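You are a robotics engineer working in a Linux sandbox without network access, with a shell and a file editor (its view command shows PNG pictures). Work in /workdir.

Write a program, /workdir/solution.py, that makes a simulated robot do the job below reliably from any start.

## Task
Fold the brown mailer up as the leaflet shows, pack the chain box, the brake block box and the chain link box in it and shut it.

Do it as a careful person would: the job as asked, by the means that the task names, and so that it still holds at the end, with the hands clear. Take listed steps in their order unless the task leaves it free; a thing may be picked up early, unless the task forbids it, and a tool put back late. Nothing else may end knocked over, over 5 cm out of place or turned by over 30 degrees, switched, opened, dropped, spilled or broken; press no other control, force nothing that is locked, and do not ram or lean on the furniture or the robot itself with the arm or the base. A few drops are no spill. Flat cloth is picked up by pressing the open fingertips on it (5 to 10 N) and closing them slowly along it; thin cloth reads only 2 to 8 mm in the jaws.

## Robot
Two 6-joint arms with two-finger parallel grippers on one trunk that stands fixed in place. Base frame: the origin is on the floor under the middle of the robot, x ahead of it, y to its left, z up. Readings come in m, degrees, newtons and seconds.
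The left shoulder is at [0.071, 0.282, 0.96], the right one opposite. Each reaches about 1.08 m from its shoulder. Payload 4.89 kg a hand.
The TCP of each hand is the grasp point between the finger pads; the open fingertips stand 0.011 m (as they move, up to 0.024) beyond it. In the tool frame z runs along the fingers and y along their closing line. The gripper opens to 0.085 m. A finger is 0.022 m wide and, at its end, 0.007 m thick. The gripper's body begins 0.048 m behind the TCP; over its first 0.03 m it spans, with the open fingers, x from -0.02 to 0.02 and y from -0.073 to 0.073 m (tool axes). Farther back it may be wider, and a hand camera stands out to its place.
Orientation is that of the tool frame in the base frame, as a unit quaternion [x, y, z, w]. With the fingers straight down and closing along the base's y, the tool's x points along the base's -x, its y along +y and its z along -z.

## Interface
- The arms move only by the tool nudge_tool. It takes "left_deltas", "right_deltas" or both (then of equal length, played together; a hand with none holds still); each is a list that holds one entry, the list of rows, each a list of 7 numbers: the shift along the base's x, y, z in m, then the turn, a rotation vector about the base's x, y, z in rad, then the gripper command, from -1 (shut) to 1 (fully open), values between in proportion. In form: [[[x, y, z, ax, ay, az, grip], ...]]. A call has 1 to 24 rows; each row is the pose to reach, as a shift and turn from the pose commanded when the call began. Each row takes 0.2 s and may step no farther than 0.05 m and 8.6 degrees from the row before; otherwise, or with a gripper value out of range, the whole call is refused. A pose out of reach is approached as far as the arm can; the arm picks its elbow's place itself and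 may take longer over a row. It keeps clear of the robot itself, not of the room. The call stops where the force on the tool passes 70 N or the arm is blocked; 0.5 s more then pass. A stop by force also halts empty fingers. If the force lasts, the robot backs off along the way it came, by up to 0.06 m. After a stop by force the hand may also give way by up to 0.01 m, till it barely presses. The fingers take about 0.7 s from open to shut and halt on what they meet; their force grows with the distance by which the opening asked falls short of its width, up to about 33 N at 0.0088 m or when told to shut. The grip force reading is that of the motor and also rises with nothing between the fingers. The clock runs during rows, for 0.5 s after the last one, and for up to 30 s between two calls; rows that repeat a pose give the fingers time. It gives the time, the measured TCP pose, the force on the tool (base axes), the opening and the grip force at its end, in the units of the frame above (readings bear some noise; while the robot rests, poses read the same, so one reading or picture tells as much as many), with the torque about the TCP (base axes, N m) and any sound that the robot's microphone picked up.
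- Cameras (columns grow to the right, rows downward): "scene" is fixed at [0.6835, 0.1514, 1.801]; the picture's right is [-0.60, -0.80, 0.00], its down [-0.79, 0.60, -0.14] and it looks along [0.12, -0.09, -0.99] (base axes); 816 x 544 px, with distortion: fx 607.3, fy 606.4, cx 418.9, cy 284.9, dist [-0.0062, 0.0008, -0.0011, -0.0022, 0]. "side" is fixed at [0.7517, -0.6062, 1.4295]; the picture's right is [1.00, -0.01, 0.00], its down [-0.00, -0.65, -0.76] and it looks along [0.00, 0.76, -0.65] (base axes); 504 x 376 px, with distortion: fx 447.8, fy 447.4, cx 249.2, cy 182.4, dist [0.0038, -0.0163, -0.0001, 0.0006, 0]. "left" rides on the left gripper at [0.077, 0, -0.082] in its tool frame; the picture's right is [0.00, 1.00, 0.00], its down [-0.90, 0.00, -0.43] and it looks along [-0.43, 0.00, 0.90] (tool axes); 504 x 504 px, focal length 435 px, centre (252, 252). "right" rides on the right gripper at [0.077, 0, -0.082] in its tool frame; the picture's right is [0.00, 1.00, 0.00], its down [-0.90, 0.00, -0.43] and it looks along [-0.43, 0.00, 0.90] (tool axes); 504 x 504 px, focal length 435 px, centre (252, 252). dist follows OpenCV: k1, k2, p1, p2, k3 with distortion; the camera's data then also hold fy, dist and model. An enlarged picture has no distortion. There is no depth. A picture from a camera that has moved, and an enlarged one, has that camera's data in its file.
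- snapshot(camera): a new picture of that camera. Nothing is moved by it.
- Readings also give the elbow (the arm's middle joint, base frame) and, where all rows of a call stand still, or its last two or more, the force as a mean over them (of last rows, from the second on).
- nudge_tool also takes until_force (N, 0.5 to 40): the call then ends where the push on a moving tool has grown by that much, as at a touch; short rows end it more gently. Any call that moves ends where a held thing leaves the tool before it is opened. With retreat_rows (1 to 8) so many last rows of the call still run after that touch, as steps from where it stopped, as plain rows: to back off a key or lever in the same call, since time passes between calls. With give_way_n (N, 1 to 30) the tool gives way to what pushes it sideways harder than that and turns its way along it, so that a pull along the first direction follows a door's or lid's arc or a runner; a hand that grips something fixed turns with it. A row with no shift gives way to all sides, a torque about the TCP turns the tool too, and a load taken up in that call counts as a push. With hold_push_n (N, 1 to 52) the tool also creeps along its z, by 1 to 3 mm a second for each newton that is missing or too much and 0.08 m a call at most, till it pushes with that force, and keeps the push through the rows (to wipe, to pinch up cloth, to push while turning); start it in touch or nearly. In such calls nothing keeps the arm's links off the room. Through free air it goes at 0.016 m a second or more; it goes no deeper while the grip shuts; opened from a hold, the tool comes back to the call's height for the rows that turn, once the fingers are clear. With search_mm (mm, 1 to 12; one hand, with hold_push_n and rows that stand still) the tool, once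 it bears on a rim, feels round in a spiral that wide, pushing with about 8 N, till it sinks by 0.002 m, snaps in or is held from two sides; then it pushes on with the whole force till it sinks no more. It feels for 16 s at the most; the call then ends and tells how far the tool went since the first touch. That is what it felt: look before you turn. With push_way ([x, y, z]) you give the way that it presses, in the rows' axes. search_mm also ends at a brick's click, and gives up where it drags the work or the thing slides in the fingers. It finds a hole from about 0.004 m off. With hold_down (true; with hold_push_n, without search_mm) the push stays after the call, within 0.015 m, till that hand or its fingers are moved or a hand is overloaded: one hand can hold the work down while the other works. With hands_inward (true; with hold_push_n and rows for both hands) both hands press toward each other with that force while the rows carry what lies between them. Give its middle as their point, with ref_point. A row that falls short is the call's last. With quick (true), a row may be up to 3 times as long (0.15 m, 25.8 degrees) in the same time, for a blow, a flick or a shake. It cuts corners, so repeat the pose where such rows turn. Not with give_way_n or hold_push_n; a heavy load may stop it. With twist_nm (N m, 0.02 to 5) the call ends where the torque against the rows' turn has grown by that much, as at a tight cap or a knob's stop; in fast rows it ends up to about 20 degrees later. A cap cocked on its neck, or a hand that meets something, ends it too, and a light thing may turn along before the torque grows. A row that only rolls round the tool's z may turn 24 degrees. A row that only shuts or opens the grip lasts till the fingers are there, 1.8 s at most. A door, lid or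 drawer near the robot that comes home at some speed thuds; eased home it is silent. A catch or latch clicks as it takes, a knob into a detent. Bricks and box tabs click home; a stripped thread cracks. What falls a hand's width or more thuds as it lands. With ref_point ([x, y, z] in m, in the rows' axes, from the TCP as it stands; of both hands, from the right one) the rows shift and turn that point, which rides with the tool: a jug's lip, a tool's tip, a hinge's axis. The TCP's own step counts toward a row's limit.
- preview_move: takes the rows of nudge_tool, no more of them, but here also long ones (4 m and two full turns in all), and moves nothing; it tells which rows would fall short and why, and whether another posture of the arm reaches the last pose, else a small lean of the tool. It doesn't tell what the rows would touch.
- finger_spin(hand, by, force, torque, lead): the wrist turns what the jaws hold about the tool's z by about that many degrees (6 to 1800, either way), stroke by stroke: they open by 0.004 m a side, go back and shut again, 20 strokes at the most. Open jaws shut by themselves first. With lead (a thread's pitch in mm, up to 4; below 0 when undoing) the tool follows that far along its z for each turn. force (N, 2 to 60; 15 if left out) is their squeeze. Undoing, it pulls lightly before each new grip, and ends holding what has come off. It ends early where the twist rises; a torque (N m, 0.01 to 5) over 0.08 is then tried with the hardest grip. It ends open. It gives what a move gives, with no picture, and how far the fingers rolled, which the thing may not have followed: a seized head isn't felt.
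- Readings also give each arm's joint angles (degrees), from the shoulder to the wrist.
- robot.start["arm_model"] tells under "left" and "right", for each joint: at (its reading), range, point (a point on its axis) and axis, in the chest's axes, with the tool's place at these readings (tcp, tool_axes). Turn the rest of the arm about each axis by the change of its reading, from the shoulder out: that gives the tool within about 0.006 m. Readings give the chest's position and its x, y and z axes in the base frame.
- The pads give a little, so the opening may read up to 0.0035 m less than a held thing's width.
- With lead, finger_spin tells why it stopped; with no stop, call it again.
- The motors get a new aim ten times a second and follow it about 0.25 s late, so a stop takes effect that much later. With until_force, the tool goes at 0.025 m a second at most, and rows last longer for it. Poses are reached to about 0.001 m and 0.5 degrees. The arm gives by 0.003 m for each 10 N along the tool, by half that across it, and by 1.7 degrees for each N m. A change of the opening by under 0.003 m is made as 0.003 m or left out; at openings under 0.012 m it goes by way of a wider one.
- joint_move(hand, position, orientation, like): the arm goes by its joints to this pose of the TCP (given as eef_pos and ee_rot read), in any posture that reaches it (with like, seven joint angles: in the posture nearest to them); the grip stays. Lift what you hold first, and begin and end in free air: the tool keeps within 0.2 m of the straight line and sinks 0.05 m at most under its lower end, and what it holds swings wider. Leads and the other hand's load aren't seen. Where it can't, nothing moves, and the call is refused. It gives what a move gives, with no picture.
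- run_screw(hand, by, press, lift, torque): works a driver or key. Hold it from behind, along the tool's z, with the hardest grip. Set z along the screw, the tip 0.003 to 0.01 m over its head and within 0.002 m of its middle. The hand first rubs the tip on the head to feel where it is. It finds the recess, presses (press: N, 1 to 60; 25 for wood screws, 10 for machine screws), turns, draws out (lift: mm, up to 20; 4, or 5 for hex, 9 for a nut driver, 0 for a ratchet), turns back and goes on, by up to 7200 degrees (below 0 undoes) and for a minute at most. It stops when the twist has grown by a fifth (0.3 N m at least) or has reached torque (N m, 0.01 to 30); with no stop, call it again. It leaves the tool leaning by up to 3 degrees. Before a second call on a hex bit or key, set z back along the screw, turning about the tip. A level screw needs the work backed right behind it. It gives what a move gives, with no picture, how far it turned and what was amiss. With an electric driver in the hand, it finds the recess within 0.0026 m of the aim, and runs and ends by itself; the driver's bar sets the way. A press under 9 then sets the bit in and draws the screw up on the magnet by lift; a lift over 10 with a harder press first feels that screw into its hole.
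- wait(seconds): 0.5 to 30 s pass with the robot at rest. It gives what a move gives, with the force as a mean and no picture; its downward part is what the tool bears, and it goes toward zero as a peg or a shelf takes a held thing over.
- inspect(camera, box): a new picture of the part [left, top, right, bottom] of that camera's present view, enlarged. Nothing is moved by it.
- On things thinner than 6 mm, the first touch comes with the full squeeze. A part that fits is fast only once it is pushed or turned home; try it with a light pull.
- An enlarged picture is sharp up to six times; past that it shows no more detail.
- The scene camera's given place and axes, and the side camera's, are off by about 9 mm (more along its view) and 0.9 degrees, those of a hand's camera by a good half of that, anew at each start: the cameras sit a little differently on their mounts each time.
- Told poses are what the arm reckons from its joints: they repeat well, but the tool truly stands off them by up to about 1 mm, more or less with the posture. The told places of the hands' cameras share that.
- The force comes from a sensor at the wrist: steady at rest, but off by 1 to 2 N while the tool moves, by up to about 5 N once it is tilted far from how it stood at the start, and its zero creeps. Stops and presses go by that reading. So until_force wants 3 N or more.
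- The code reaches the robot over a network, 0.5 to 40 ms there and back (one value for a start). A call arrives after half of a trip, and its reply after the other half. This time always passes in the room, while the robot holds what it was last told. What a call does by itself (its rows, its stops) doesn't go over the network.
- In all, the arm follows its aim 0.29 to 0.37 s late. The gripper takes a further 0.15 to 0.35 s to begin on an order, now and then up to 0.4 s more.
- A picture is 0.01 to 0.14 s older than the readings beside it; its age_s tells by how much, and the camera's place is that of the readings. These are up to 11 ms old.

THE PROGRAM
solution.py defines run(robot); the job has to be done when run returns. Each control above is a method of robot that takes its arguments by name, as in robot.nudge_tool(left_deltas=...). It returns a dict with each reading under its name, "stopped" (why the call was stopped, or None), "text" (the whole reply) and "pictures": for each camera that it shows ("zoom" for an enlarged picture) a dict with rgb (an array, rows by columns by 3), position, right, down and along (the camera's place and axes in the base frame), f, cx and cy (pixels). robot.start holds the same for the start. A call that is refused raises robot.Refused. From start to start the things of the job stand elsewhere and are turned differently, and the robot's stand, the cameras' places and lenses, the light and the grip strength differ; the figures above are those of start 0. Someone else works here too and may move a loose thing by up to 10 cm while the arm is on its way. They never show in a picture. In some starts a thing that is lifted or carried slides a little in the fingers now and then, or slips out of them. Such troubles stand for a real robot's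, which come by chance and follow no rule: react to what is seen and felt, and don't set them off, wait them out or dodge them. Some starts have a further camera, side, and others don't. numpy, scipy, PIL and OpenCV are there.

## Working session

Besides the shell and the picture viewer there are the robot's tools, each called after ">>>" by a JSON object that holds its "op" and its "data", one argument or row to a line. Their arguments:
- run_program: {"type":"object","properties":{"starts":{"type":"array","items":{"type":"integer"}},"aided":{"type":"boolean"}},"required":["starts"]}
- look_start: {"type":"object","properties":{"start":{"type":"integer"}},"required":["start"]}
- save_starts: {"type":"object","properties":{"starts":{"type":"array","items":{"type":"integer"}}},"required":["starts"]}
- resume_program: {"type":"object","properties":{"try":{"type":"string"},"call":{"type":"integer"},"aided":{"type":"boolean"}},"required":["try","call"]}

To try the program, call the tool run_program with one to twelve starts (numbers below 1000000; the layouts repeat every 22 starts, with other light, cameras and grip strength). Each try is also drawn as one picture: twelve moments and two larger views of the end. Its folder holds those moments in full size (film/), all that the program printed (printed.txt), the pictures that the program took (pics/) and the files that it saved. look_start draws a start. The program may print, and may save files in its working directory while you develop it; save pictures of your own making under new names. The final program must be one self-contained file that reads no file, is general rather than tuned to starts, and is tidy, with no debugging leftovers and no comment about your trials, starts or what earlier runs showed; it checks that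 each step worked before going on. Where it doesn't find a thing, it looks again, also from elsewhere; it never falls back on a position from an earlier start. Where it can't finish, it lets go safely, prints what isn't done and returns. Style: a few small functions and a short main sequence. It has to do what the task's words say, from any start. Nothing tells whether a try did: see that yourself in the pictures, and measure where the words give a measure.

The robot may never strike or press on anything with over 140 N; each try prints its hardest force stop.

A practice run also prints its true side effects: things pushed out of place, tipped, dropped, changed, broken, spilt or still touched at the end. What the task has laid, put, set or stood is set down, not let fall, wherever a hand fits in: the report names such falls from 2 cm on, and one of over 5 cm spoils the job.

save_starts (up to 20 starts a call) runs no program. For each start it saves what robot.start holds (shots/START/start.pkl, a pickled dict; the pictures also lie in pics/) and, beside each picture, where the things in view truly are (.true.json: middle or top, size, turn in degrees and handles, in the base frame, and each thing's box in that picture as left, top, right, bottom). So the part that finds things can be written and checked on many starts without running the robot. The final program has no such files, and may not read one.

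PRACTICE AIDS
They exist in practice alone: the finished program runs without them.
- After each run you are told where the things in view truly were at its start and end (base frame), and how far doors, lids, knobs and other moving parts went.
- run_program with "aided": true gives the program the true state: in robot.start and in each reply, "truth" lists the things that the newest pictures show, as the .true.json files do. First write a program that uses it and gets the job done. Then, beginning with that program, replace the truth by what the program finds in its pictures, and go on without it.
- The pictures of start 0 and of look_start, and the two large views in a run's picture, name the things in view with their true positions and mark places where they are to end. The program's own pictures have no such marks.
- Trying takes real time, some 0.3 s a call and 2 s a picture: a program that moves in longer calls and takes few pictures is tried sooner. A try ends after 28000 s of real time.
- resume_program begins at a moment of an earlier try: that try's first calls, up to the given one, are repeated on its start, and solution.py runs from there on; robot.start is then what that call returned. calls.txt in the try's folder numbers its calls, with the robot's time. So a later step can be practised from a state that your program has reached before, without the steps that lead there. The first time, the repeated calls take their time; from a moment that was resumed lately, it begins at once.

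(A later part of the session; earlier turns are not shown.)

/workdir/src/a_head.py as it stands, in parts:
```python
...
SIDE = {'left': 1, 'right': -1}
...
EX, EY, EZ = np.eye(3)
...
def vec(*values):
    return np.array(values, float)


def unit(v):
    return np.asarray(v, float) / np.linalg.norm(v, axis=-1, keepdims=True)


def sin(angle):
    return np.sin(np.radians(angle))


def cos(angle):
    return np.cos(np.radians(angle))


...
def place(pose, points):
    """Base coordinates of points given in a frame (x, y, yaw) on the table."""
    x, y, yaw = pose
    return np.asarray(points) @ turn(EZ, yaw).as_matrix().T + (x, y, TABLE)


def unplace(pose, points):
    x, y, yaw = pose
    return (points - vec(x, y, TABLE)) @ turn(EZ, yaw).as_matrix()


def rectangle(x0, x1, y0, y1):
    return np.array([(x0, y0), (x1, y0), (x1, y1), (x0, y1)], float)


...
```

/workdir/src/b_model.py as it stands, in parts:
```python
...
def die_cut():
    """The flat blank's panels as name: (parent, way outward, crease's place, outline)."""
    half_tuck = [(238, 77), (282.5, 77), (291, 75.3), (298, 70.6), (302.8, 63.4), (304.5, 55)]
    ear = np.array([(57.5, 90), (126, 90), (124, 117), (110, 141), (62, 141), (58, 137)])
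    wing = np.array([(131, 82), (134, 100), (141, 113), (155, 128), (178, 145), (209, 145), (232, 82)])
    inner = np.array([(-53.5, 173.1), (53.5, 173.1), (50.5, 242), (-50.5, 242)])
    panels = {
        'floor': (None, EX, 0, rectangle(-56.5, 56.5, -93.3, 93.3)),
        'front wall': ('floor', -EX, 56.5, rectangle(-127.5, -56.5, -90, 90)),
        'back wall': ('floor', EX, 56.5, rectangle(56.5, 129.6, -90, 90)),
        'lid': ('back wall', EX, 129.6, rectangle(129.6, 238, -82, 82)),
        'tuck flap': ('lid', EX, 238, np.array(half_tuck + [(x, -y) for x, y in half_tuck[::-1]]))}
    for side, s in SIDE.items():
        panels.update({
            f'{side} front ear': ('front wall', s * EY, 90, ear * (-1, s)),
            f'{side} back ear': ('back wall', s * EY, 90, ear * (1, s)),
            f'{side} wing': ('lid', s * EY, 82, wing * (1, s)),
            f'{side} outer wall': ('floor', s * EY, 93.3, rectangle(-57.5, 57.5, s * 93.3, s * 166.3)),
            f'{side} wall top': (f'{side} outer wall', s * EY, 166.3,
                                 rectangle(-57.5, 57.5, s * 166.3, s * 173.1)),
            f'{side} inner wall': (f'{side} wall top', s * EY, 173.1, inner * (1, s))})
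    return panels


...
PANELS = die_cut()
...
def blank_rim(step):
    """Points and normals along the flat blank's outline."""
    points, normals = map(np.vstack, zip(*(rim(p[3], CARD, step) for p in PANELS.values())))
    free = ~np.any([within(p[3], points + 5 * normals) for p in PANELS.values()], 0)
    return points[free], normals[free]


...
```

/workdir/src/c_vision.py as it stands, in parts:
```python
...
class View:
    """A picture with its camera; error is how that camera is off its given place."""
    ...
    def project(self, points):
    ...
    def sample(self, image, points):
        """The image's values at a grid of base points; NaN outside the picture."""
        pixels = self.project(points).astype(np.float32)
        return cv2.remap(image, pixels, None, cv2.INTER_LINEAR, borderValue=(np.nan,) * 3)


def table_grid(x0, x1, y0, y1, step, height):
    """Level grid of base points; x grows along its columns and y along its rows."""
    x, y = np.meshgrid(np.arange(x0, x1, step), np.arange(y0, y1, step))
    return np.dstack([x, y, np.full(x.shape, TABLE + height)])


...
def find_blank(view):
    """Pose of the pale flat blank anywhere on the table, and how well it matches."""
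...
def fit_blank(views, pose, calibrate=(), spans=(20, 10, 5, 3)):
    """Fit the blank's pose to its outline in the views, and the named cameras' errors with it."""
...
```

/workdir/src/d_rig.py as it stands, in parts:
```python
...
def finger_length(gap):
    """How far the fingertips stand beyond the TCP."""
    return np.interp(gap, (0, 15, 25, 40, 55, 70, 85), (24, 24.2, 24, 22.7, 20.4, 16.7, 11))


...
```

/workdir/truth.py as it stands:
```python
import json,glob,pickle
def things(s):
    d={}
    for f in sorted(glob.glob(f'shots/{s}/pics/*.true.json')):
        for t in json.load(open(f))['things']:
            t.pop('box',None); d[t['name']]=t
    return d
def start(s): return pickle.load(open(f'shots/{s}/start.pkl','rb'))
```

>>> {"op": "run_program", "data": {
  "starts": [1,8,17,19,24,38],
  "aided": true
}}

```text
start 1: the program crashed; ended at 19 s after 12 calls; force stops 0; side effects: none; picture: runs/060_start1/film.png
truly, at the start (base frame, m): brown mailer middle [0.771, 0.308, 0.741], turned -102.0 degrees; chain box middle [0.929, -0.073, 0.758], turned -86.0 degrees; brown mailer inside top [0.775, 0.307, 0.743], turned -102.0 degrees; brake block box middle [0.841, -0.081, 0.758], turned -91.0 degrees; chain link box middle [0.756, -0.076, 0.757], turned -84.0 degrees; brown mailer front wall middle [0.68, 0.327, 0.741], turned to -0.0 degrees (shut 90.0, open 0.0); brown mailer right front ear middle [0.658, 0.214, 0.741], turned to -0.0 degrees (shut 90.0, open 0.0); brown mailer left front ear middle [0.705, 0.44, 0.741], turned to -0.0 degrees (shut 90.0, open 0.0); brown mailer right outer wall middle [0.744, 0.181, 0.741], turned to -0.0 degrees (shut 90.0, open 0.0); order board middle [0.841, -0.076, 0.744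], turned -88.0 degrees; brown mailer left outer wall middle [0.798, 0.435, 0.741], turned to -0.0 degrees (shut 90.0, open 0.0); brown mailer right inner wall middle [0.728, 0.103, 0.741], turned to 0.0 degrees (shut 90.0, open 0.0); brown mailer right wall top middle [0.736, 0.142, 0.741], turned to 0.0 degrees (shut 90.0, open 0.0)
truly, at the end (base frame, m): brown mailer middle [0.771, 0.308, 0.741], turned -102.0 degrees; chain box middle [0.929, -0.073, 0.758], turned -86.0 degrees; brown mailer inside top [0.775, 0.307, 0.743], turned -102.0 degrees; brake block box middle [0.841, -0.081, 0.758], turned -91.0 degrees; chain link box middle [0.756, -0.076, 0.757], turned -84.0 degrees; brown mailer right wall top middle [0.736, 0.142, 0.741], turned to 0.0 degrees (shut 90.0, open 0.0); brown mailer right outer wall middle [0.744, 0.181, 0.741], turned to -0.0 degrees (shut 90.0, open 0.0); brown mailer right inner wall middle [0.728, 0.103, 0.741], turned to 0.0 degrees (shut 90.0, open 0.0); brown mailer right back ear middle [0.837, 0.176, 0.741], turned to 0.0 degrees (shut 90.0, open 0.0); brown mailer right front ear middle [0.658, 0.214, 0.741], turned to -0.0 degrees (shut 90.0, open 0.0); brown mailer right lid wing middle [0.928, 0.163, 0.741], turned to 0.0 degrees (shut 90.0, open 0.0); brown mailer back wall middle [0.862, 0.289, 0.741], turned to -0.0 degrees (shut 90.0, open 0.0); brown mailer front wall middle [0.68, 0.327, 0.741], turned to -0.0 degrees (shut 90.0, open 0.0); order board middle [0.841, -0.076, 0.744], turned -88.0 degrees; brown mailer lid middle [0.951, 0.27, 0.741], turned to -0.0 degrees (shut 90.0, open 0.0); brown mailer left back ear middle [0.884, 0.402, 0.741], turned to 0.0 degrees (shut 90.0, open 0.0)
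truly, parts that move: brown mailer front wall turns from 90 (shut) to 0 (open) degrees: -0 at the start, -0 to -0 on the way, -0 at the end; brown mailer right front ear turns from 90 (shut) to 0 (open) degrees: -0 at the start, -0 to -0 on the way, -0 at the end; brown mailer left front ear turns from 90 (shut) to 0 (open) degrees: -0 at the start, -0 to -0 on the way, -0 at the end; brown mailer right outer wall turns from 90 (shut) to 0 (open) degrees: -0 at the start, -0 to -0 on the way, -0 at the end; brown mailer left outer wall turns from 90 (shut) to 0 (open) degrees: -0 at the start, -0 to -0 on the way, -0 at the end; brown mailer right inner wall turns from 90 (shut) to 0 (open) degrees: 0 at the start, 0 to 0 on the way, 0 at the end; brown mailer right wall top turns from 90 (shut) to 0 (open) degrees: 0 at the start, 0 to 0 on the way, 0 at the end; brown mailer left wall top turns from 90 (shut) to 0 (open) degrees: 0 at the start, 0 to 0 on the way, 0 at the end
Traceback (most recent call last):
  File "solution.py", line 446, in run
    g.go(h,viewpoint(vec(*t),B*turn(EZ,s*yaw)*leaning(h,0,tilt),d),at(),speed=220); views.append(g.snapshot(h))
    ~~~~^^^^^^^^^^^^^^^^^^^^^^^^^^^^^^^^^^^^^^^^^^^^^^^^^^^^^^^^^^^^^^^^^^^^^^^^^^
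  File "solution.py", line 358, in go
    return self.move({hand: path}, **options)
           ~~~~~~~~~^^^^^^^^^^^^^^^^^^^^^^^^^
  File "solution.py", line 348, in move
    raise Failed(f"the arm was stopped ({self.reply['stopped'] or 'out of reach'})")
<run_path>.Failed: the arm was stopped (out of reach)

start 8: the program crashed; ended at 20 s after 12 calls; force stops 0; side effects: none; picture: runs/060_start8/film.png
truly, at the start (base frame, m): brown mailer middle [0.77, 0.237, 0.741], turned -28.0 degrees; chain box middle [0.816, -0.18, 0.758], turned 114.0 degrees; brown mailer inside top [0.772, 0.24, 0.743], turned -28.0 degrees; brake block box middle [0.895, -0.143, 0.758], turned 109.0 degrees; chain link box middle [0.978, -0.119, 0.757], turned 116.0 degrees; brown mailer left back ear middle [0.712, 0.372, 0.741], turned to 0.0 degrees (shut 90.0, open 0.0); brown mailer left outer wall middle [0.656, 0.298, 0.741], turned to -0.0 degrees (shut 90.0, open 0.0); brown mailer left wall top middle [0.621, 0.317, 0.741], turned to -0.0 degrees (shut 90.0, open 0.0); brown mailer back wall middle [0.814, 0.319, 0.741], turned to -0.0 degrees (shut 90.0, open 0.0); brown mailer left inner wall middle [0.586, 0.336, 0.741], turned to -0.0 degrees (shut 90.0, open 0.0); brown mailer left front ear middle [0.626, 0.21, 0.741], turned to -0.0 degrees (shut 90.0, open 0.0); brown mailer left lid wing middle [0.761, 0.45, 0.741], turned to 0.0 degrees (shut 90.0, open 0.0); brown mailer front wall middle [0.727, 0.155, 0.741], turned to 0.0 degrees (shut 90.0, open 0.0); brown mailer lid middle [0.858, 0.399, 0.741], turned to -0.0 degrees (shut 90.0, open 0.0); brown mailer right back ear middle [0.915, 0.263, 0.741], turned to 0.0 degrees (shut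 90.0, open 0.0); brown mailer right outer wall middle [0.885, 0.175, 0.741], turned to -0.0 degrees (shut 90.0, open 0.0)
truly, at the end (base frame, m): brown mailer middle [0.77, 0.237, 0.741], turned -28.0 degrees; chain box middle [0.816, -0.18, 0.758], turned 114.0 degrees; brown mailer inside top [0.772, 0.24, 0.743], turned -28.0 degrees; brake block box middle [0.895, -0.143, 0.758], turned 109.0 degrees; chain link box middle [0.978, -0.119, 0.757], turned 116.0 degrees; brown mailer right front ear middle [0.829, 0.102, 0.741], turned to -0.0 degrees (shut 90.0, open 0.0); brown mailer front wall middle [0.727, 0.155, 0.741], turned to 0.0 degrees (shut 90.0, open 0.0); brown mailer right outer wall middle [0.885, 0.175, 0.741], turned to -0.0 degrees (shut 90.0, open 0.0); brown mailer right wall top middle [0.92, 0.157, 0.741], turned to 0.0 degrees (shut 90.0, open 0.0); brown mailer right inner wall middle [0.955, 0.138, 0.741], turned to 0.0 degrees (shut 90.0, open 0.0); brown mailer left front ear middle [0.626, 0.21, 0.741], turned to -0.0 degrees (shut 90.0, open 0.0); brown mailer right back ear middle [0.915, 0.263, 0.741], turned to 0.0 degrees (shut 90.0, open 0.0); brown mailer back wall middle [0.814, 0.319, 0.741], turned to -0.0 degrees (shut 90.0, open 0.0); brown mailer left outer wall middle [0.656, 0.298, 0.741], turned to -0.0 degrees (shut 90.0, open 0.0); order board middle [0.897, -0.147, 0.744], turned 112.0 degrees; brown mailer left wall top middle [0.621, 0.317, 0.741], turned to -0.0 degrees (shut 90.0, open 0.0)
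truly, parts that move: brown mailer left back ear turns from 90 (shut) to 0 (open) degrees: 0 at the start, 0 to 0 on the way, 0 at the end; brown mailer left outer wall turns from 90 (shut) to 0 (open) degrees: -0 at the start, -0 to -0 on the way, -0 at the end; brown mailer left wall top turns from 90 (shut) to 0 (open) degrees: -0 at the start, -0 to -0 on the way, -0 at the end; brown mailer back wall turns from 90 (shut) to 0 (open) degrees: -0 at the start, -0 to -0 on the way, -0 at the end; brown mailer left inner wall turns from 90 (shut) to 0 (open) degrees: -0 at the start, -0 to -0 on the way, -0 at the end; brown mailer left front ear turns from 90 (shut) to 0 (open) degrees: -0 at the start, -0 to -0 on the way, -0 at the end; brown mailer left lid wing turns from 90 (shut) to 0 (open) degrees: 0 at the start, 0 to 0 on the way, 0 at the end; brown mailer front wall turns from 90 (shut) to 0 (open) degrees: 0 at the start, 0 to 0 on the way, 0 at the end
Traceback (most recent call last):
  File "solution.py", line 446, in run
    g.go(h,viewpoint(vec(*t),B*turn(EZ,s*yaw)*leaning(h,0,tilt),d),at(),speed=220); views.append(g.snapshot(h))
    ~~~~^^^^^^^^^^^^^^^^^^^^^^^^^^^^^^^^^^^^^^^^^^^^^^^^^^^^^^^^^^^^^^^^^^^^^^^^^^
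  File "solution.py", line 358, in go
    return self.move({hand: path}, **options)
           ~~~~~~~~~^^^^^^^^^^^^^^^^^^^^^^^^^
  File "solution.py", line 348, in move
    raise Failed(f"the arm was stopped ({self.reply['stopped'] or 'out of reach'})")
<run_path>.Failed: the arm was stopped (out of reach)

start 17: the program ran to its end; ended at 25 s after 16 calls; force stops 0; side effects: none; picture: runs/060_start17/film.png
truly, at the start (base frame, m): brown mailer middle [0.748, 0.27, 0.741], turned -97.0 degrees; chain box middle [0.705, -0.097, 0.758], turned 91.0 degrees; brown mailer inside top [0.752, 0.27, 0.743], turned -97.0 degrees; brake block box middle [0.793, -0.093, 0.758], turned 86.0 degrees; chain link box middle [0.878, -0.103, 0.757], turned 93.0 degrees; brown mailer left front ear middle [0.672, 0.397, 0.741], turned to -0.0 degrees (shut 90.0, open 0.0); brown mailer front wall middle [0.656, 0.282, 0.741], turned to 0.0 degrees (shut 90.0, open 0.0); brown mailer left outer wall middle [0.765, 0.399, 0.741], turned to -0.0 degrees (shut 90.0, open 0.0); order board middle [0.793, -0.098, 0.744], turned 89.0 degrees; brown mailer left wall top middle [0.77, 0.439, 0.741], turned to 0.0 degrees (shut 90.0, open 0.0); brown mailer left inner wall middle [0.775, 0.478, 0.741], turned to 0.0 degrees (shut 90.0, open 0.0); brown mailer right front ear middle [0.643, 0.168, 0.741], turned to -0.0 degrees (shut 90.0, open 0.0); brown mailer left back ear middle [0.854, 0.373, 0.741], turned to 0.0 degrees (shut 90.0, open 0.0); brown mailer back wall middle [0.841, 0.258, 0.741], turned to -0.0 degrees (shut 90.0, open 0.0); brown mailer right outer wall middle [0.732, 0.142, 0.741], turned to -0.0 degrees (shut 90.0, open 0.0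); brown mailer right inner wall middle [0.721, 0.063, 0.741], turned to 0.0 degrees (shut 90.0, open 0.0)
truly, at the end (base frame, m): brown mailer middle [0.748, 0.27, 0.741], turned -97.0 degrees; chain box middle [0.705, -0.097, 0.758], turned 91.0 degrees; brown mailer inside top [0.752, 0.27, 0.743], turned -97.0 degrees; brake block box middle [0.793, -0.093, 0.758], turned 86.0 degrees; chain link box middle [0.878, -0.103, 0.757], turned 93.0 degrees; brown mailer left front ear middle [0.672, 0.397, 0.741], turned to -0.0 degrees (shut 90.0, open 0.0)
truly, parts that move: brown mailer left front ear turns from 90 (shut) to 0 (open) degrees: -0 at the start, -0 to -0 on the way, -0 at the end; brown mailer front wall turns from 90 (shut) to 0 (open) degrees: 0 at the start, 0 to 0 on the way, 0 at the end; brown mailer left outer wall turns from 90 (shut) to 0 (open) degrees: -0 at the start, -0 to -0 on the way, -0 at the end; brown mailer left wall top turns from 90 (shut) to 0 (open) degrees: 0 at the start, 0 to 0 on the way, 0 at the end; brown mailer left inner wall turns from 90 (shut) to 0 (open) degrees: 0 at the start, 0 to 0 on the way, 0 at the end; brown mailer right front ear turns from 90 (shut) to 0 (open) degrees: -0 at the start, -0 to -0 on the way, -0 at the end; brown mailer left back ear turns from 90 (shut) to 0 (open) degrees: 0 at the start, 0 to 0 on the way, 0 at the end; brown mailer back wall turns from 90 (shut) to 0 (open) degrees: -0 at the start, -0 to -0 on the way, -0 at the end

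start 19: the program crashed; ended at 20 s after 12 calls; force stops 0; side effects: none; picture: runs/060_start19/film.png
truly, at the start (base frame, m): brown mailer middle [0.722, 0.28, 0.741], turned -75.0 degrees; chain box middle [0.785, -0.078, 0.758], turned 100.0 degrees; brown mailer inside top [0.726, 0.281, 0.743], turned -75.0 degrees; brake block box middle [0.871, -0.062, 0.758], turned 95.0 degrees; chain link box middle [0.957, -0.059, 0.757], turned 102.0 degrees; brown mailer left outer wall middle [0.688, 0.405, 0.741], turned to -0.0 degrees (shut 90.0, open 0.0); brown mailer left wall top middle [0.678, 0.444, 0.741], turned to 0.0 degrees (shut 90.0, open 0.0); brown mailer left front ear middle [0.604, 0.367, 0.741], turned to -0.0 degrees (shut 90.0, open 0.0); brown mailer left back ear middle [0.781, 0.414, 0.741], turned to 0.0 degrees (shut 90.0, open 0.0); brown mailer left inner wall middle [0.668, 0.482, 0.741], turned to 0.0 degrees (shut 90.0, open 0.0); brown mailer front wall middle [0.632, 0.256, 0.741], turned to 0.0 degrees (shut 90.0, open 0.0); brown mailer back wall middle [0.812, 0.304, 0.741], turned to -0.0 degrees (shut 90.0, open 0.0); brown mailer left lid wing middle [0.872, 0.432, 0.741], turned to 0.0 degrees (shut 90.0, open 0.0); brown mailer lid middle [0.9, 0.327, 0.741], turned to -0.0 degrees (shut 90.0, open 0.0); brown mailer right outer wall middle [0.755, 0.154, 0.741], turned to -0.0 degrees (shut 90.0, open 0.0); brown mailer right front ear middle [0.663, 0.145, 0.741], turned to -0.0 degrees (shut 90.0, open 0.0)
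truly, at the end (base frame, m): brown mailer middle [0.722, 0.28, 0.741], turned -75.0 degrees; chain box middle [0.785, -0.078, 0.758], turned 100.0 degrees; brown mailer inside top [0.726, 0.281, 0.743], turned -75.0 degrees; brake block box middle [0.871, -0.062, 0.758], turned 95.0 degrees; chain link box middle [0.957, -0.059, 0.757], turned 102.0 degrees; brown mailer right wall top middle [0.765, 0.115, 0.741], turned to 0.0 degrees (shut 90.0, open 0.0); brown mailer right outer wall middle [0.755, 0.154, 0.741], turned to -0.0 degrees (shut 90.0, open 0.0); brown mailer right inner wall middle [0.775, 0.078, 0.741], turned to 0.0 degrees (shut 90.0, open 0.0); brown mailer right back ear middle [0.84, 0.192, 0.741], turned to 0.0 degrees (shut 90.0, open 0.0); brown mailer right front ear middle [0.663, 0.145, 0.741], turned to -0.0 degrees (shut 90.0, open 0.0); brown mailer back wall middle [0.812, 0.304, 0.741], turned to -0.0 degrees (shut 90.0, open 0.0); brown mailer front wall middle [0.632, 0.256, 0.741], turned to 0.0 degrees (shut 90.0, open 0.0); brown mailer right lid wing middle [0.928, 0.221, 0.741], turned to 0.0 degrees (shut 90.0, open 0.0); order board middle [0.872, -0.067, 0.744], turned 98.0 degrees; brown mailer lid middle [0.9, 0.327, 0.741], turned to -0.0 degrees (shut 90.0, open 0.0); brown mailer left back ear middle [0.781, 0.414, 0.741], turned to 0.0 degrees (shut 90.0, open 0.0)
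truly, parts that move: brown mailer left outer wall turns from 90 (shut) to 0 (open) degrees: -0 at the start, -0 to -0 on the way, -0 at the end; brown mailer left wall top turns from 90 (shut) to 0 (open) degrees: 0 at the start, 0 to 0 on the way, 0 at the end; brown mailer left front ear turns from 90 (shut) to 0 (open) degrees: -0 at the start, -0 to -0 on the way, -0 at the end; brown mailer left back ear turns from 90 (shut) to 0 (open) degrees: 0 at the start, 0 to 0 on the way, 0 at the end; brown mailer left inner wall turns from 90 (shut) to 0 (open) degrees: 0 at the start, 0 to 0 on the way, 0 at the end; brown mailer front wall turns from 90 (shut) to 0 (open) degrees: 0 at the start, 0 to 0 on the way, 0 at the end; brown mailer back wall turns from 90 (shut) to 0 (open) degrees: -0 at the start, -0 to -0 on the way, -0 at the end; brown mailer left lid wing turns from 90 (shut) to 0 (open) degrees: 0 at the start, 0 to 0 on the way, 0 at the end
Traceback (most recent call last):
  File "solution.py", line 446, in run
    g.go(h,viewpoint(vec(*t),B*turn(EZ,s*yaw)*leaning(h,0,tilt),d),at(),speed=220); views.append(g.snapshot(h))
    ~~~~^^^^^^^^^^^^^^^^^^^^^^^^^^^^^^^^^^^^^^^^^^^^^^^^^^^^^^^^^^^^^^^^^^^^^^^^^^
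  File "solution.py", line 358, in go
    return self.move({hand: path}, **options)
           ~~~~~~~~~^^^^^^^^^^^^^^^^^^^^^^^^^
  File "solution.py", line 348, in move
    raise Failed(f"the arm was stopped ({self.reply['stopped'] or 'out of reach'})")
<run_path>.Failed: the arm was stopped (out of reach)

start 24: the program crashed; ended at 20 s after 12 calls; force stops 0; side effects: none; picture: runs/060_start24/film.png
truly, at the start (base frame, m): brown mailer middle [0.763, 0.29, 0.741], turned -73.0 degrees; chain box middle [0.699, -0.152, 0.758], turned 83.0 degrees; brown mailer inside top [0.767, 0.291, 0.743], turned -73.0 degrees; brake block box middle [0.786, -0.162, 0.758], turned 78.0 degrees; chain link box middle [0.869, -0.184, 0.757], turned 85.0 degrees; brown mailer left front ear middle [0.642, 0.373, 0.741], turned to -0.0 degrees (shut 90.0, open 0.0); brown mailer front wall middle [0.675, 0.262, 0.741], turned to 0.0 degrees (shut 90.0, open 0.0); brown mailer left outer wall middle [0.725, 0.414, 0.741], turned to -0.0 degrees (shut 90.0, open 0.0); brown mailer left wall top middle [0.714, 0.452, 0.741], turned to 0.0 degrees (shut 90.0, open 0.0); brown mailer left inner wall middle [0.702, 0.489, 0.741], turned to 0.0 degrees (shut 90.0, open 0.0); brown mailer right front ear middle [0.709, 0.153, 0.741], turned to -0.0 degrees (shut 90.0, open 0.0); brown mailer left back ear middle [0.817, 0.426, 0.741], turned to 0.0 degrees (shut 90.0, open 0.0); brown mailer back wall middle [0.852, 0.317, 0.741], turned to -0.0 degrees (shut 90.0, open 0.0); brown mailer right outer wall middle [0.801, 0.165, 0.741], turned to -0.0 degrees (shut 90.0, open 0.0); order board middle [0.786, -0.167, 0.744], turned 81.0 degrees; brown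 mailer right wall top middle [0.813, 0.127, 0.741], turned to 0.0 degrees (shut 90.0, open 0.0)
truly, at the end (base frame, m): brown mailer middle [0.763, 0.29, 0.741], turned -73.0 degrees; chain box middle [0.699, -0.152, 0.758], turned 83.0 degrees; brown mailer inside top [0.767, 0.291, 0.743], turned -73.0 degrees; brake block box middle [0.786, -0.162, 0.758], turned 78.0 degrees; chain link box middle [0.869, -0.184, 0.757], turned 85.0 degrees; brown mailer right wall top middle [0.813, 0.127, 0.741], turned to 0.0 degrees (shut 90.0, open 0.0); brown mailer right outer wall middle [0.801, 0.165, 0.741], turned to -0.0 degrees (shut 90.0, open 0.0); brown mailer right inner wall middle [0.824, 0.09, 0.741], turned to 0.0 degrees (shut 90.0, open 0.0); brown mailer right front ear middle [0.709, 0.153, 0.741], turned to -0.0 degrees (shut 90.0, open 0.0); brown mailer right back ear middle [0.885, 0.206, 0.741], turned to 0.0 degrees (shut 90.0, open 0.0); brown mailer front wall middle [0.675, 0.262, 0.741], turned to 0.0 degrees (shut 90.0, open 0.0); brown mailer back wall middle [0.852, 0.317, 0.741], turned to -0.0 degrees (shut 90.0, open 0.0); brown mailer right lid wing middle [0.971, 0.239, 0.741], turned to 0.0 degrees (shut 90.0, open 0.0); brown mailer lid middle [0.94, 0.343, 0.741], turned to -0.0 degrees (shut 90.0, open 0.0); order board middle [0.786, -0.167, 0.744], turned 81.0 degrees; brown mailer left front ear middle [0.642, 0.373, 0.741], turned to -0.0 degrees (shut 90.0, open 0.0)
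truly, parts that move: brown mailer left front ear turns from 90 (shut) to 0 (open) degrees: -0 at the start, -0 to -0 on the way, -0 at the end; brown mailer front wall turns from 90 (shut) to 0 (open) degrees: 0 at the start, 0 to 0 on the way, 0 at the end; brown mailer left outer wall turns from 90 (shut) to 0 (open) degrees: -0 at the start, -0 to -0 on the way, -0 at the end; brown mailer left wall top turns from 90 (shut) to 0 (open) degrees: 0 at the start, 0 to 0 on the way, 0 at the end; brown mailer left inner wall turns from 90 (shut) to 0 (open) degrees: 0 at the start, 0 to 0 on the way, 0 at the end; brown mailer right front ear turns from 90 (shut) to 0 (open) degrees: -0 at the start, -0 to -0 on the way, -0 at the end; brown mailer left back ear turns from 90 (shut) to 0 (open) degrees: 0 at the start, 0 to 0 on the way, 0 at the end; brown mailer back wall turns from 90 (shut) to 0 (open) degrees: -0 at the start, -0 to -0 on the way, -0 at the end
Traceback (most recent call last):
  File "solution.py", line 446, in run
    g.go(h,viewpoint(vec(*t),B*turn(EZ,s*yaw)*leaning(h,0,tilt),d),at(),speed=220); views.append(g.snapshot(h))
    ~~~~^^^^^^^^^^^^^^^^^^^^^^^^^^^^^^^^^^^^^^^^^^^^^^^^^^^^^^^^^^^^^^^^^^^^^^^^^^
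  File "solution.py", line 358, in go
    return self.move({hand: path}, **options)
           ~~~~~~~~~^^^^^^^^^^^^^^^^^^^^^^^^^
  File "solution.py", line 348, in move
    raise Failed(f"the arm was stopped ({self.reply['stopped'] or 'out of reach'})")
<run_path>.Failed: the arm was stopped (out of reach)

start 38: the program ran to its end; ended at 25 s after 16 calls; force stops 0; side effects: none; picture: runs/060_start38/film.png
truly, at the start (base frame, m): brown mailer middle [0.792, 0.215, 0.741], turned -79.0 degrees; chain box middle [0.753, -0.108, 0.758], turned 14.0 degrees; brown mailer inside top [0.796, 0.216, 0.743], turned -79.0 degrees; brake block box middle [0.776, -0.193, 0.758], turned 9.0 degrees; chain link box middle [0.784, -0.278, 0.757], turned 16.0 degrees; order board middle [0.771, -0.194, 0.744], turned 12.0 degrees; brown mailer front wall middle [0.7, 0.198, 0.741], turned to 0.0 degrees (shut 90.0, open 0.0); brown mailer left front ear middle [0.68, 0.311, 0.741], turned to -0.0 degrees (shut 90.0, open 0.0); brown mailer right front ear middle [0.723, 0.085, 0.741], turned to -0.0 degrees (shut 90.0, open 0.0); brown mailer left outer wall middle [0.768, 0.343, 0.741], turned to -0.0 degrees (shut 90.0, open 0.0); brown mailer left wall top middle [0.76, 0.382, 0.741], turned to 0.0 degrees (shut 90.0, open 0.0); brown mailer left inner wall middle [0.753, 0.42, 0.741], turned to 0.0 degrees (shut 90.0, open 0.0); brown mailer right outer wall middle [0.816, 0.087, 0.741], turned to -0.0 degrees (shut 90.0, open 0.0); brown mailer right wall top middle [0.823, 0.048, 0.741], turned to 0.0 degrees (shut 90.0, open 0.0); brown mailer back wall middle [0.883, 0.232, 0.741], turned to -0.0 degrees (shut 90.0, open 0.0);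 brown mailer left back ear middle [0.86, 0.345, 0.741], turned to 0.0 degrees (shut 90.0, open 0.0)
truly, at the end (base frame, m): brown mailer middle [0.792, 0.215, 0.741], turned -79.0 degrees; chain box middle [0.753, -0.108, 0.758], turned 14.0 degrees; brown mailer inside top [0.796, 0.216, 0.743], turned -79.0 degrees; brake block box middle [0.776, -0.193, 0.758], turned 9.0 degrees; chain link box middle [0.784, -0.278, 0.757], turned 16.0 degrees
truly, parts that move: brown mailer front wall turns from 90 (shut) to 0 (open) degrees: 0 at the start, 0 to 0 on the way, 0 at the end; brown mailer left front ear turns from 90 (shut) to 0 (open) degrees: -0 at the start, -0 to -0 on the way, -0 at the end; brown mailer right front ear turns from 90 (shut) to 0 (open) degrees: -0 at the start, -0 to -0 on the way, -0 at the end; brown mailer left outer wall turns from 90 (shut) to 0 (open) degrees: -0 at the start, -0 to -0 on the way, -0 at the end; brown mailer left wall top turns from 90 (shut) to 0 (open) degrees: 0 at the start, 0 to 0 on the way, 0 at the end; brown mailer left inner wall turns from 90 (shut) to 0 (open) degrees: 0 at the start, 0 to 0 on the way, 0 at the end; brown mailer right outer wall turns from 90 (shut) to 0 (open) degrees: -0 at the start, -0 to -0 on the way, -0 at the end; brown mailer right wall top turns from 90 (shut) to 0 (open) degrees: 0 at the start, 0 to 0 on the way, 0 at the end
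```

```bash
cd /workdir && ./L 1; tail -qn1 runs/06*/log.txt
```

```text
== /workdir/runs/060_start38
1 run:2 L(450,530,300) R(450,-430,300) M=792,215,11
2 run:3 snap scene
[776. 228.  10.] 0.8332442045211792
3 run:4 insp scene M=13,-16,1
4 run:5 insp side
5 run:10 L(35,124,236)
6 run:10 snap left
7 run:10 L(-74,16,254)
8 run:10 snap left
9 run:10 L(3,63,202)
10 run:10 snap left
11 run:11 L(-268,354,300)
12 run:10 R(-1,-146,227)
13 run:10 snap right
14 run:10 R(-113,-83,234)
15 run:10 snap right
16 run:11 R(-435,-591,299)
[791.9 214.8   9.8] [792. 215.  11.] {'scene': array([ 6.1,  8.7, 34.9,  1.3, -0.3,  0. ]), 'right': array([ 3.8, -4.1, 11.3, -0.3, -0. ,  1.2]), 'left': array([-0.5,  6.4, -5. ,  0.1,  0.5,  0.9]), 'side': array([-16.9,   4.9,  15.4,   0.7,   0.4,   0.2])}
12 run:10 R(32,-175,230) >> right hand out of reach, approached as far as the arm can: row 16 (row 16: joint 3 at its end (1 is at the shoulder); short by 0.033 m and 4.0 degrees)
[742.3 243.4 -10.4] [748. 270.  -7.] {'scene': array([ 4.1, 25.8, 26.9,  0.1, -0.5,  3.2]), 'right': array([ 32.6, -22.4,  11.3,  -2.6,  -3.2,   2.3]), 'left': array([ 8.6,  2.5, 15.2,  0.4, -1.4,  3.4]), 'side': array([-12.5, -89.4,  41.8,  -4.7,   2.6,   3.6])}
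12 run:10 R(-13,-150,228) >> right hand out of reach, approached as far as the arm can: row 16 (row 16: joint 3 at its end (1 is at the shoulder); short by 0.01 m and 1.0 degrees)
12 run:10 R(-45,-168,231) >> right hand out of reach, approached as far as the arm can: row 16 (row 16: joint 3 at its end (1 is at the shoulder); short by 0.043 m and 5.0 degrees)
[791.9 214.8   9.8] [792. 215.  11.] {'scene': array([ 6.1,  8.7, 34.9,  1.3, -0.3,  0. ]), 'right': array([ 3.8, -4.1, 11.3, -0.3, -0. ,  1.2]), 'left': array([-0.5,  6.4, -5. ,  0.1,  0.5,  0.9]), 'side': array([-16.9,   4.9,  15.4,   0.7,   0.4,   0.2])}
12 run:10 R(-106,-86,230) >> right hand out of reach, approached as far as the arm can: row 16 (row 16: joint 3 at its end (1 is at the shoulder); short by 0.033 m and 4.0 degrees)
```

```bash
cd /workdir && cat > dv.py <<'E'
import glob,pickle,time,sys
exec(''.join(open(f).read() for f in sorted(glob.glob('/workdir/src/[a-y]_*.py'))))
np.set_printoptions(precision=1,suppress=True,linewidth=200)
def load(f):
    d=pickle.load(open(f,'rb')); E={}
    d['views']=[View(c,{**D,'rgb':cv2.imdecode(D['rgb'],1)},E.setdefault(c,e)) for c,D,e in d['views']]; d['errors']=E
    return d
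def show(v,pts=(),k=1,gamma=.7):
    im=cv2.resize((255*(v.rgb/255)**gamma).astype(np.uint8)[...,::-1],None,fx=k,fy=k,interpolation=cv2.INTER_CUBIC)
    for P,c in zip(pts,((255,0,0),(0,0,255),(0,255,0))):
        for p in (v.project(P)+.5)*k-.5:
            if abs(p).max()<5000: cv2.circle(im,tuple(np.rint(p*16).astype(int)),12,c,-1,cv2.LINE_AA,4)
    return im
def sheet(ims,n=3,names=()):
    H=max(i.shape[0] for i in ims);W=max(i.shape[1] for i in ims)
    ims=[np.pad(i,((0,H-i.shape[0]),(0,W-i.shape[1]),(0,0))) for i in ims]
    for i,t in zip(ims,names): cv2.putText(i,str(t),(4,16),0,.5,(0,255,255),1)
    while len(ims)%n: ims.append(ims[0]*0)
    cv2.imwrite('/workdir/tmp/m.jpg',np.vstack([np.hstack(ims[i:i+n]) for i in range(0,len(ims),n)]))
E
cat > t1.py <<'E'
from dv import *
d=load(glob.glob('runs/060_start38/v_*')[0]); V=d['views']
p=fit_blank(V[1:],d['pose'],d['errors'])
pts,n=blank_rim(6)
print([v.rgb.shape for v in V])
sheet([show(v,[place(p,pts)],1.6) for v in (V[3],V[4],V[5],V[1])],2)
E
python3 t1.py
```

```text
[(544, 816, 3), (542, 816, 3), (376, 504, 3), (504, 504, 3), (504, 504, 3), (504, 504, 3), (504, 504, 3), (504, 504, 3)]
```

View /workdir/tmp/m.jpg

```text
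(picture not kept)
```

```bash
cd /workdir && python3 - <<'E'
from truth import *
st=start(0)
m=st['arm_model']['right']
for k,v in m.items():
    if isinstance(v,list) and isinstance(v[0],dict):
        for j in v: print(j)
    else: print(k,v)
E
```

```text
at [6.0, 6.57, 0.0, 92.83, 99.3, 89.98, 6.08]
range [[-170.0, 170.0], [-95.0, 112.0], [0.0, 0.0], [2.0, 164.0], [-66.0, 273.0], [-170.0, 170.0], [-175.0, 175.0]]
point [[0.06, -0.42, 0.0], [0.0456, -0.2828, 0.0], [0.0456, -0.2828, 0.0], [0.1077, -0.408, 0.4222], [0.4923, -0.3675, 0.3581], [0.479, -0.2412, 0.3581], [0.5783, -0.2308, 0.258]]
axis [[0.0, 0.0, 1.0], [-0.1045, 0.9945, 0.0], [0.0, 0.0, 0.0], [-0.1045, 0.9945, 0.0], [0.1045, -0.9945, 0.0], [-0.9945, -0.1045, 0.0018], [-0.0018, 0.0001, -1.0]]
slides [False, False, False, False, False, False, False]
tcp [0.578, -0.2308, 0.1159]
tool_axes [[-1.0, 0.0013, 0.0018], [0.0013, 1.0, 0.0001], [-0.0018, 0.0001, -1.0]]
```

```bash
cd /workdir && sed -i 's/rectangle(-57.5, 57.5, s \* 166.3, s \* 173.1)/rectangle(-53.5, 53.5, s * 166.3, s * 173.1)/' src/b_model.py && cat >> src/c_vision.py <<'E'
def find_table_edge(view, y):
    """The x of the table's front edge near y, where the grey floor gives way to wood."""
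    grid = table_grid(450, 800, y - 400, y + 250, 1, 0)[::10]
    warmth = view.sample(view.rgb[..., 0] - view.rgb[..., 2], grid)
    rise = np.nan_to_num(np.gradient(cv2.GaussianBlur(warmth, (15, 1), 2), axis=1))
    return grid[0, np.median(rise, 0).argmax(), 0]


E
cat >> dv.py <<'E'
def spare(hand,tip,rot,gap=0):
    s=SIDE[hand]; z=rot.apply(EZ); W=tip-z*(242.2+finger_length(gap))-vec(60,s*420,960)
    a=np.arctan2(W[1],W[0])+s*np.arcsin(127/np.hypot(*W[:2])); n=vec(-np.sin(a),np.cos(a),0)
    W4=W-100*unit(np.cross(z,n)); return 817-np.linalg.norm(W4-n*(W4@n))
E
cat > t1.py <<'E'
from dv import *
from truth import *
ims=[]
for s in range(22):
    st=start(s); T=things(s); m=T['brown mailer']; tp=vec(m['centre'][0]*1000,m['centre'][1]*1000,m['yaw']+90)
    v=View('scene',st['pictures']['scene'],np.zeros(6)); p,sc=find_blank(v); p=fit_blank([v],p,(),(8,5))
    e=[find_table_edge(v,y)-(p-tp)[0] for y in (0,tp[1],400)]
    b=T.get('order board') or things(s+22).get('order board') if s<18 else T.get('order board')
    bb=T['brake block box']
    bp=vec(b['centre'][0]*1000,b['centre'][1]*1000,b['yaw']) if b else vec(bb['centre'][0]*1000,bb['centre'][1]*1000,bb['yaw']+3)
    print(s,tp,np.array(e),bp,bool(b),[np.r_[unplace(bp,np.array(T[n]['centre'])*1000)[:2],T[n]['yaw']-bp[2]].round() for n in ('chain box','brake block box','chain link box')] if s<3 else '')
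    im=np.full((260,260,3),255,np.uint8); px=lambda P:np.int32(np.c_[(640-P[:,1])/4,(1400-P[:,0])/4])
    for q in PANELS.values(): cv2.fillPoly(im,[px(place(tp,np.c_[q[3],q[3][:,0]*0]))],(100,170,220))
    for q in PANELS.values(): cv2.polylines(im,[px(place((e[1]+75,220,0),np.c_[q[3],q[3][:,0]*0]))],1,(200,0,0))
    cv2.fillPoly(im,[px(place(bp,np.c_[rectangle(-75,75,-130,130),[0]*4]))],(0,120,0)); y=int((1400-e[1])/4); cv2.line(im,(0,y),(260,y),(0,0,0)); ims.append(im[60:230])
sheet(ims,6,range(22))
E
python3 t1.py
```

```text
0 [781. 225.  16.] [605. 603. 602.] [ 821. -138.  103.] True [array([ 1., 87.,  2.]), array([ 5., -0., -3.]), array([ -4., -85.,   4.])]
1 [771. 308. -12.] [651.6 651.6 651.6] [841. -76. -88.] True [array([ 0., 88.,  2.]), array([ 5., -0., -3.]), array([ -3., -85.,   4.])]
2 [763. 290.  17.] [599.5 601.5 602.5] [ 786. -167.   81.] True [array([ 1., 88.,  2.]), array([ 5.,  1., -3.]), array([ -4., -85.,   4.])]
3 [758. 265. -16.] [599.6 599.6 601.6] [ 733. -147. -161.] True 
4 [709. 219.  -4.] [595.4 597.4 598.4] [ 814. -118.  -85.] True 
5 [755. 317.   6.] [597.7 598.7 598.7] [768. -87.  -4.] True 
6 [755. 229.  15.] [599.6 600.6 600.6] [ 794. -152.  -95.] True 
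7 [770. 287.  12.] [599.4 599.4 599.4] [ 797. -193.  -34.] True 
8 [770. 237.  62.] [599.6 598.6 594.6] [ 895. -143.  112.] False 
9 [757. 157.   3.] [593.8 594.8 597.8] [ 844. -222.  -71.] True 
10 [775. 222.  17.] [601.3 601.3 601.3] [ 721. -189.  161.] True 
11 [723. 216.  23.] [600.9 602.9 606.9] [ 803. -150.  -79.] True 
12 [752. 211.   0.] [599.6 599.6 599.6] [ 773. -162.  102.] True 
13 [760. 342.  -9.] [596.9 597.9 598.9] [779. -69.  73.] True 
14 [769. 220.   1.] [596.8 596.8 600.8] [ 800. -180.  171.] True 
15 [757. 110.   9.] [597.5 598.5 600.5] [ 813. -254.  -78.] True 
16 [792. 215.  11.] [646. 646. 648.] [ 771. -194.   12.] True 
17 [748. 270.  -7.] [594.6 594.6 594.6] [793. -98.  89.] True 
18 [738. 224. -10.] [598. 597. 596.] [ 916. -101.    2.] True 
19 [722. 280.  15.] [588.8 588.8 592.8] [871. -62.  98.] False 
20 [756. 227. -20.] [657.5 652.5 647.5] [ 845. -108. -100.] True 
21 [733. 255.  11.] [597.3 598.3 599.3] [ 775. -181.   53.] False 
```

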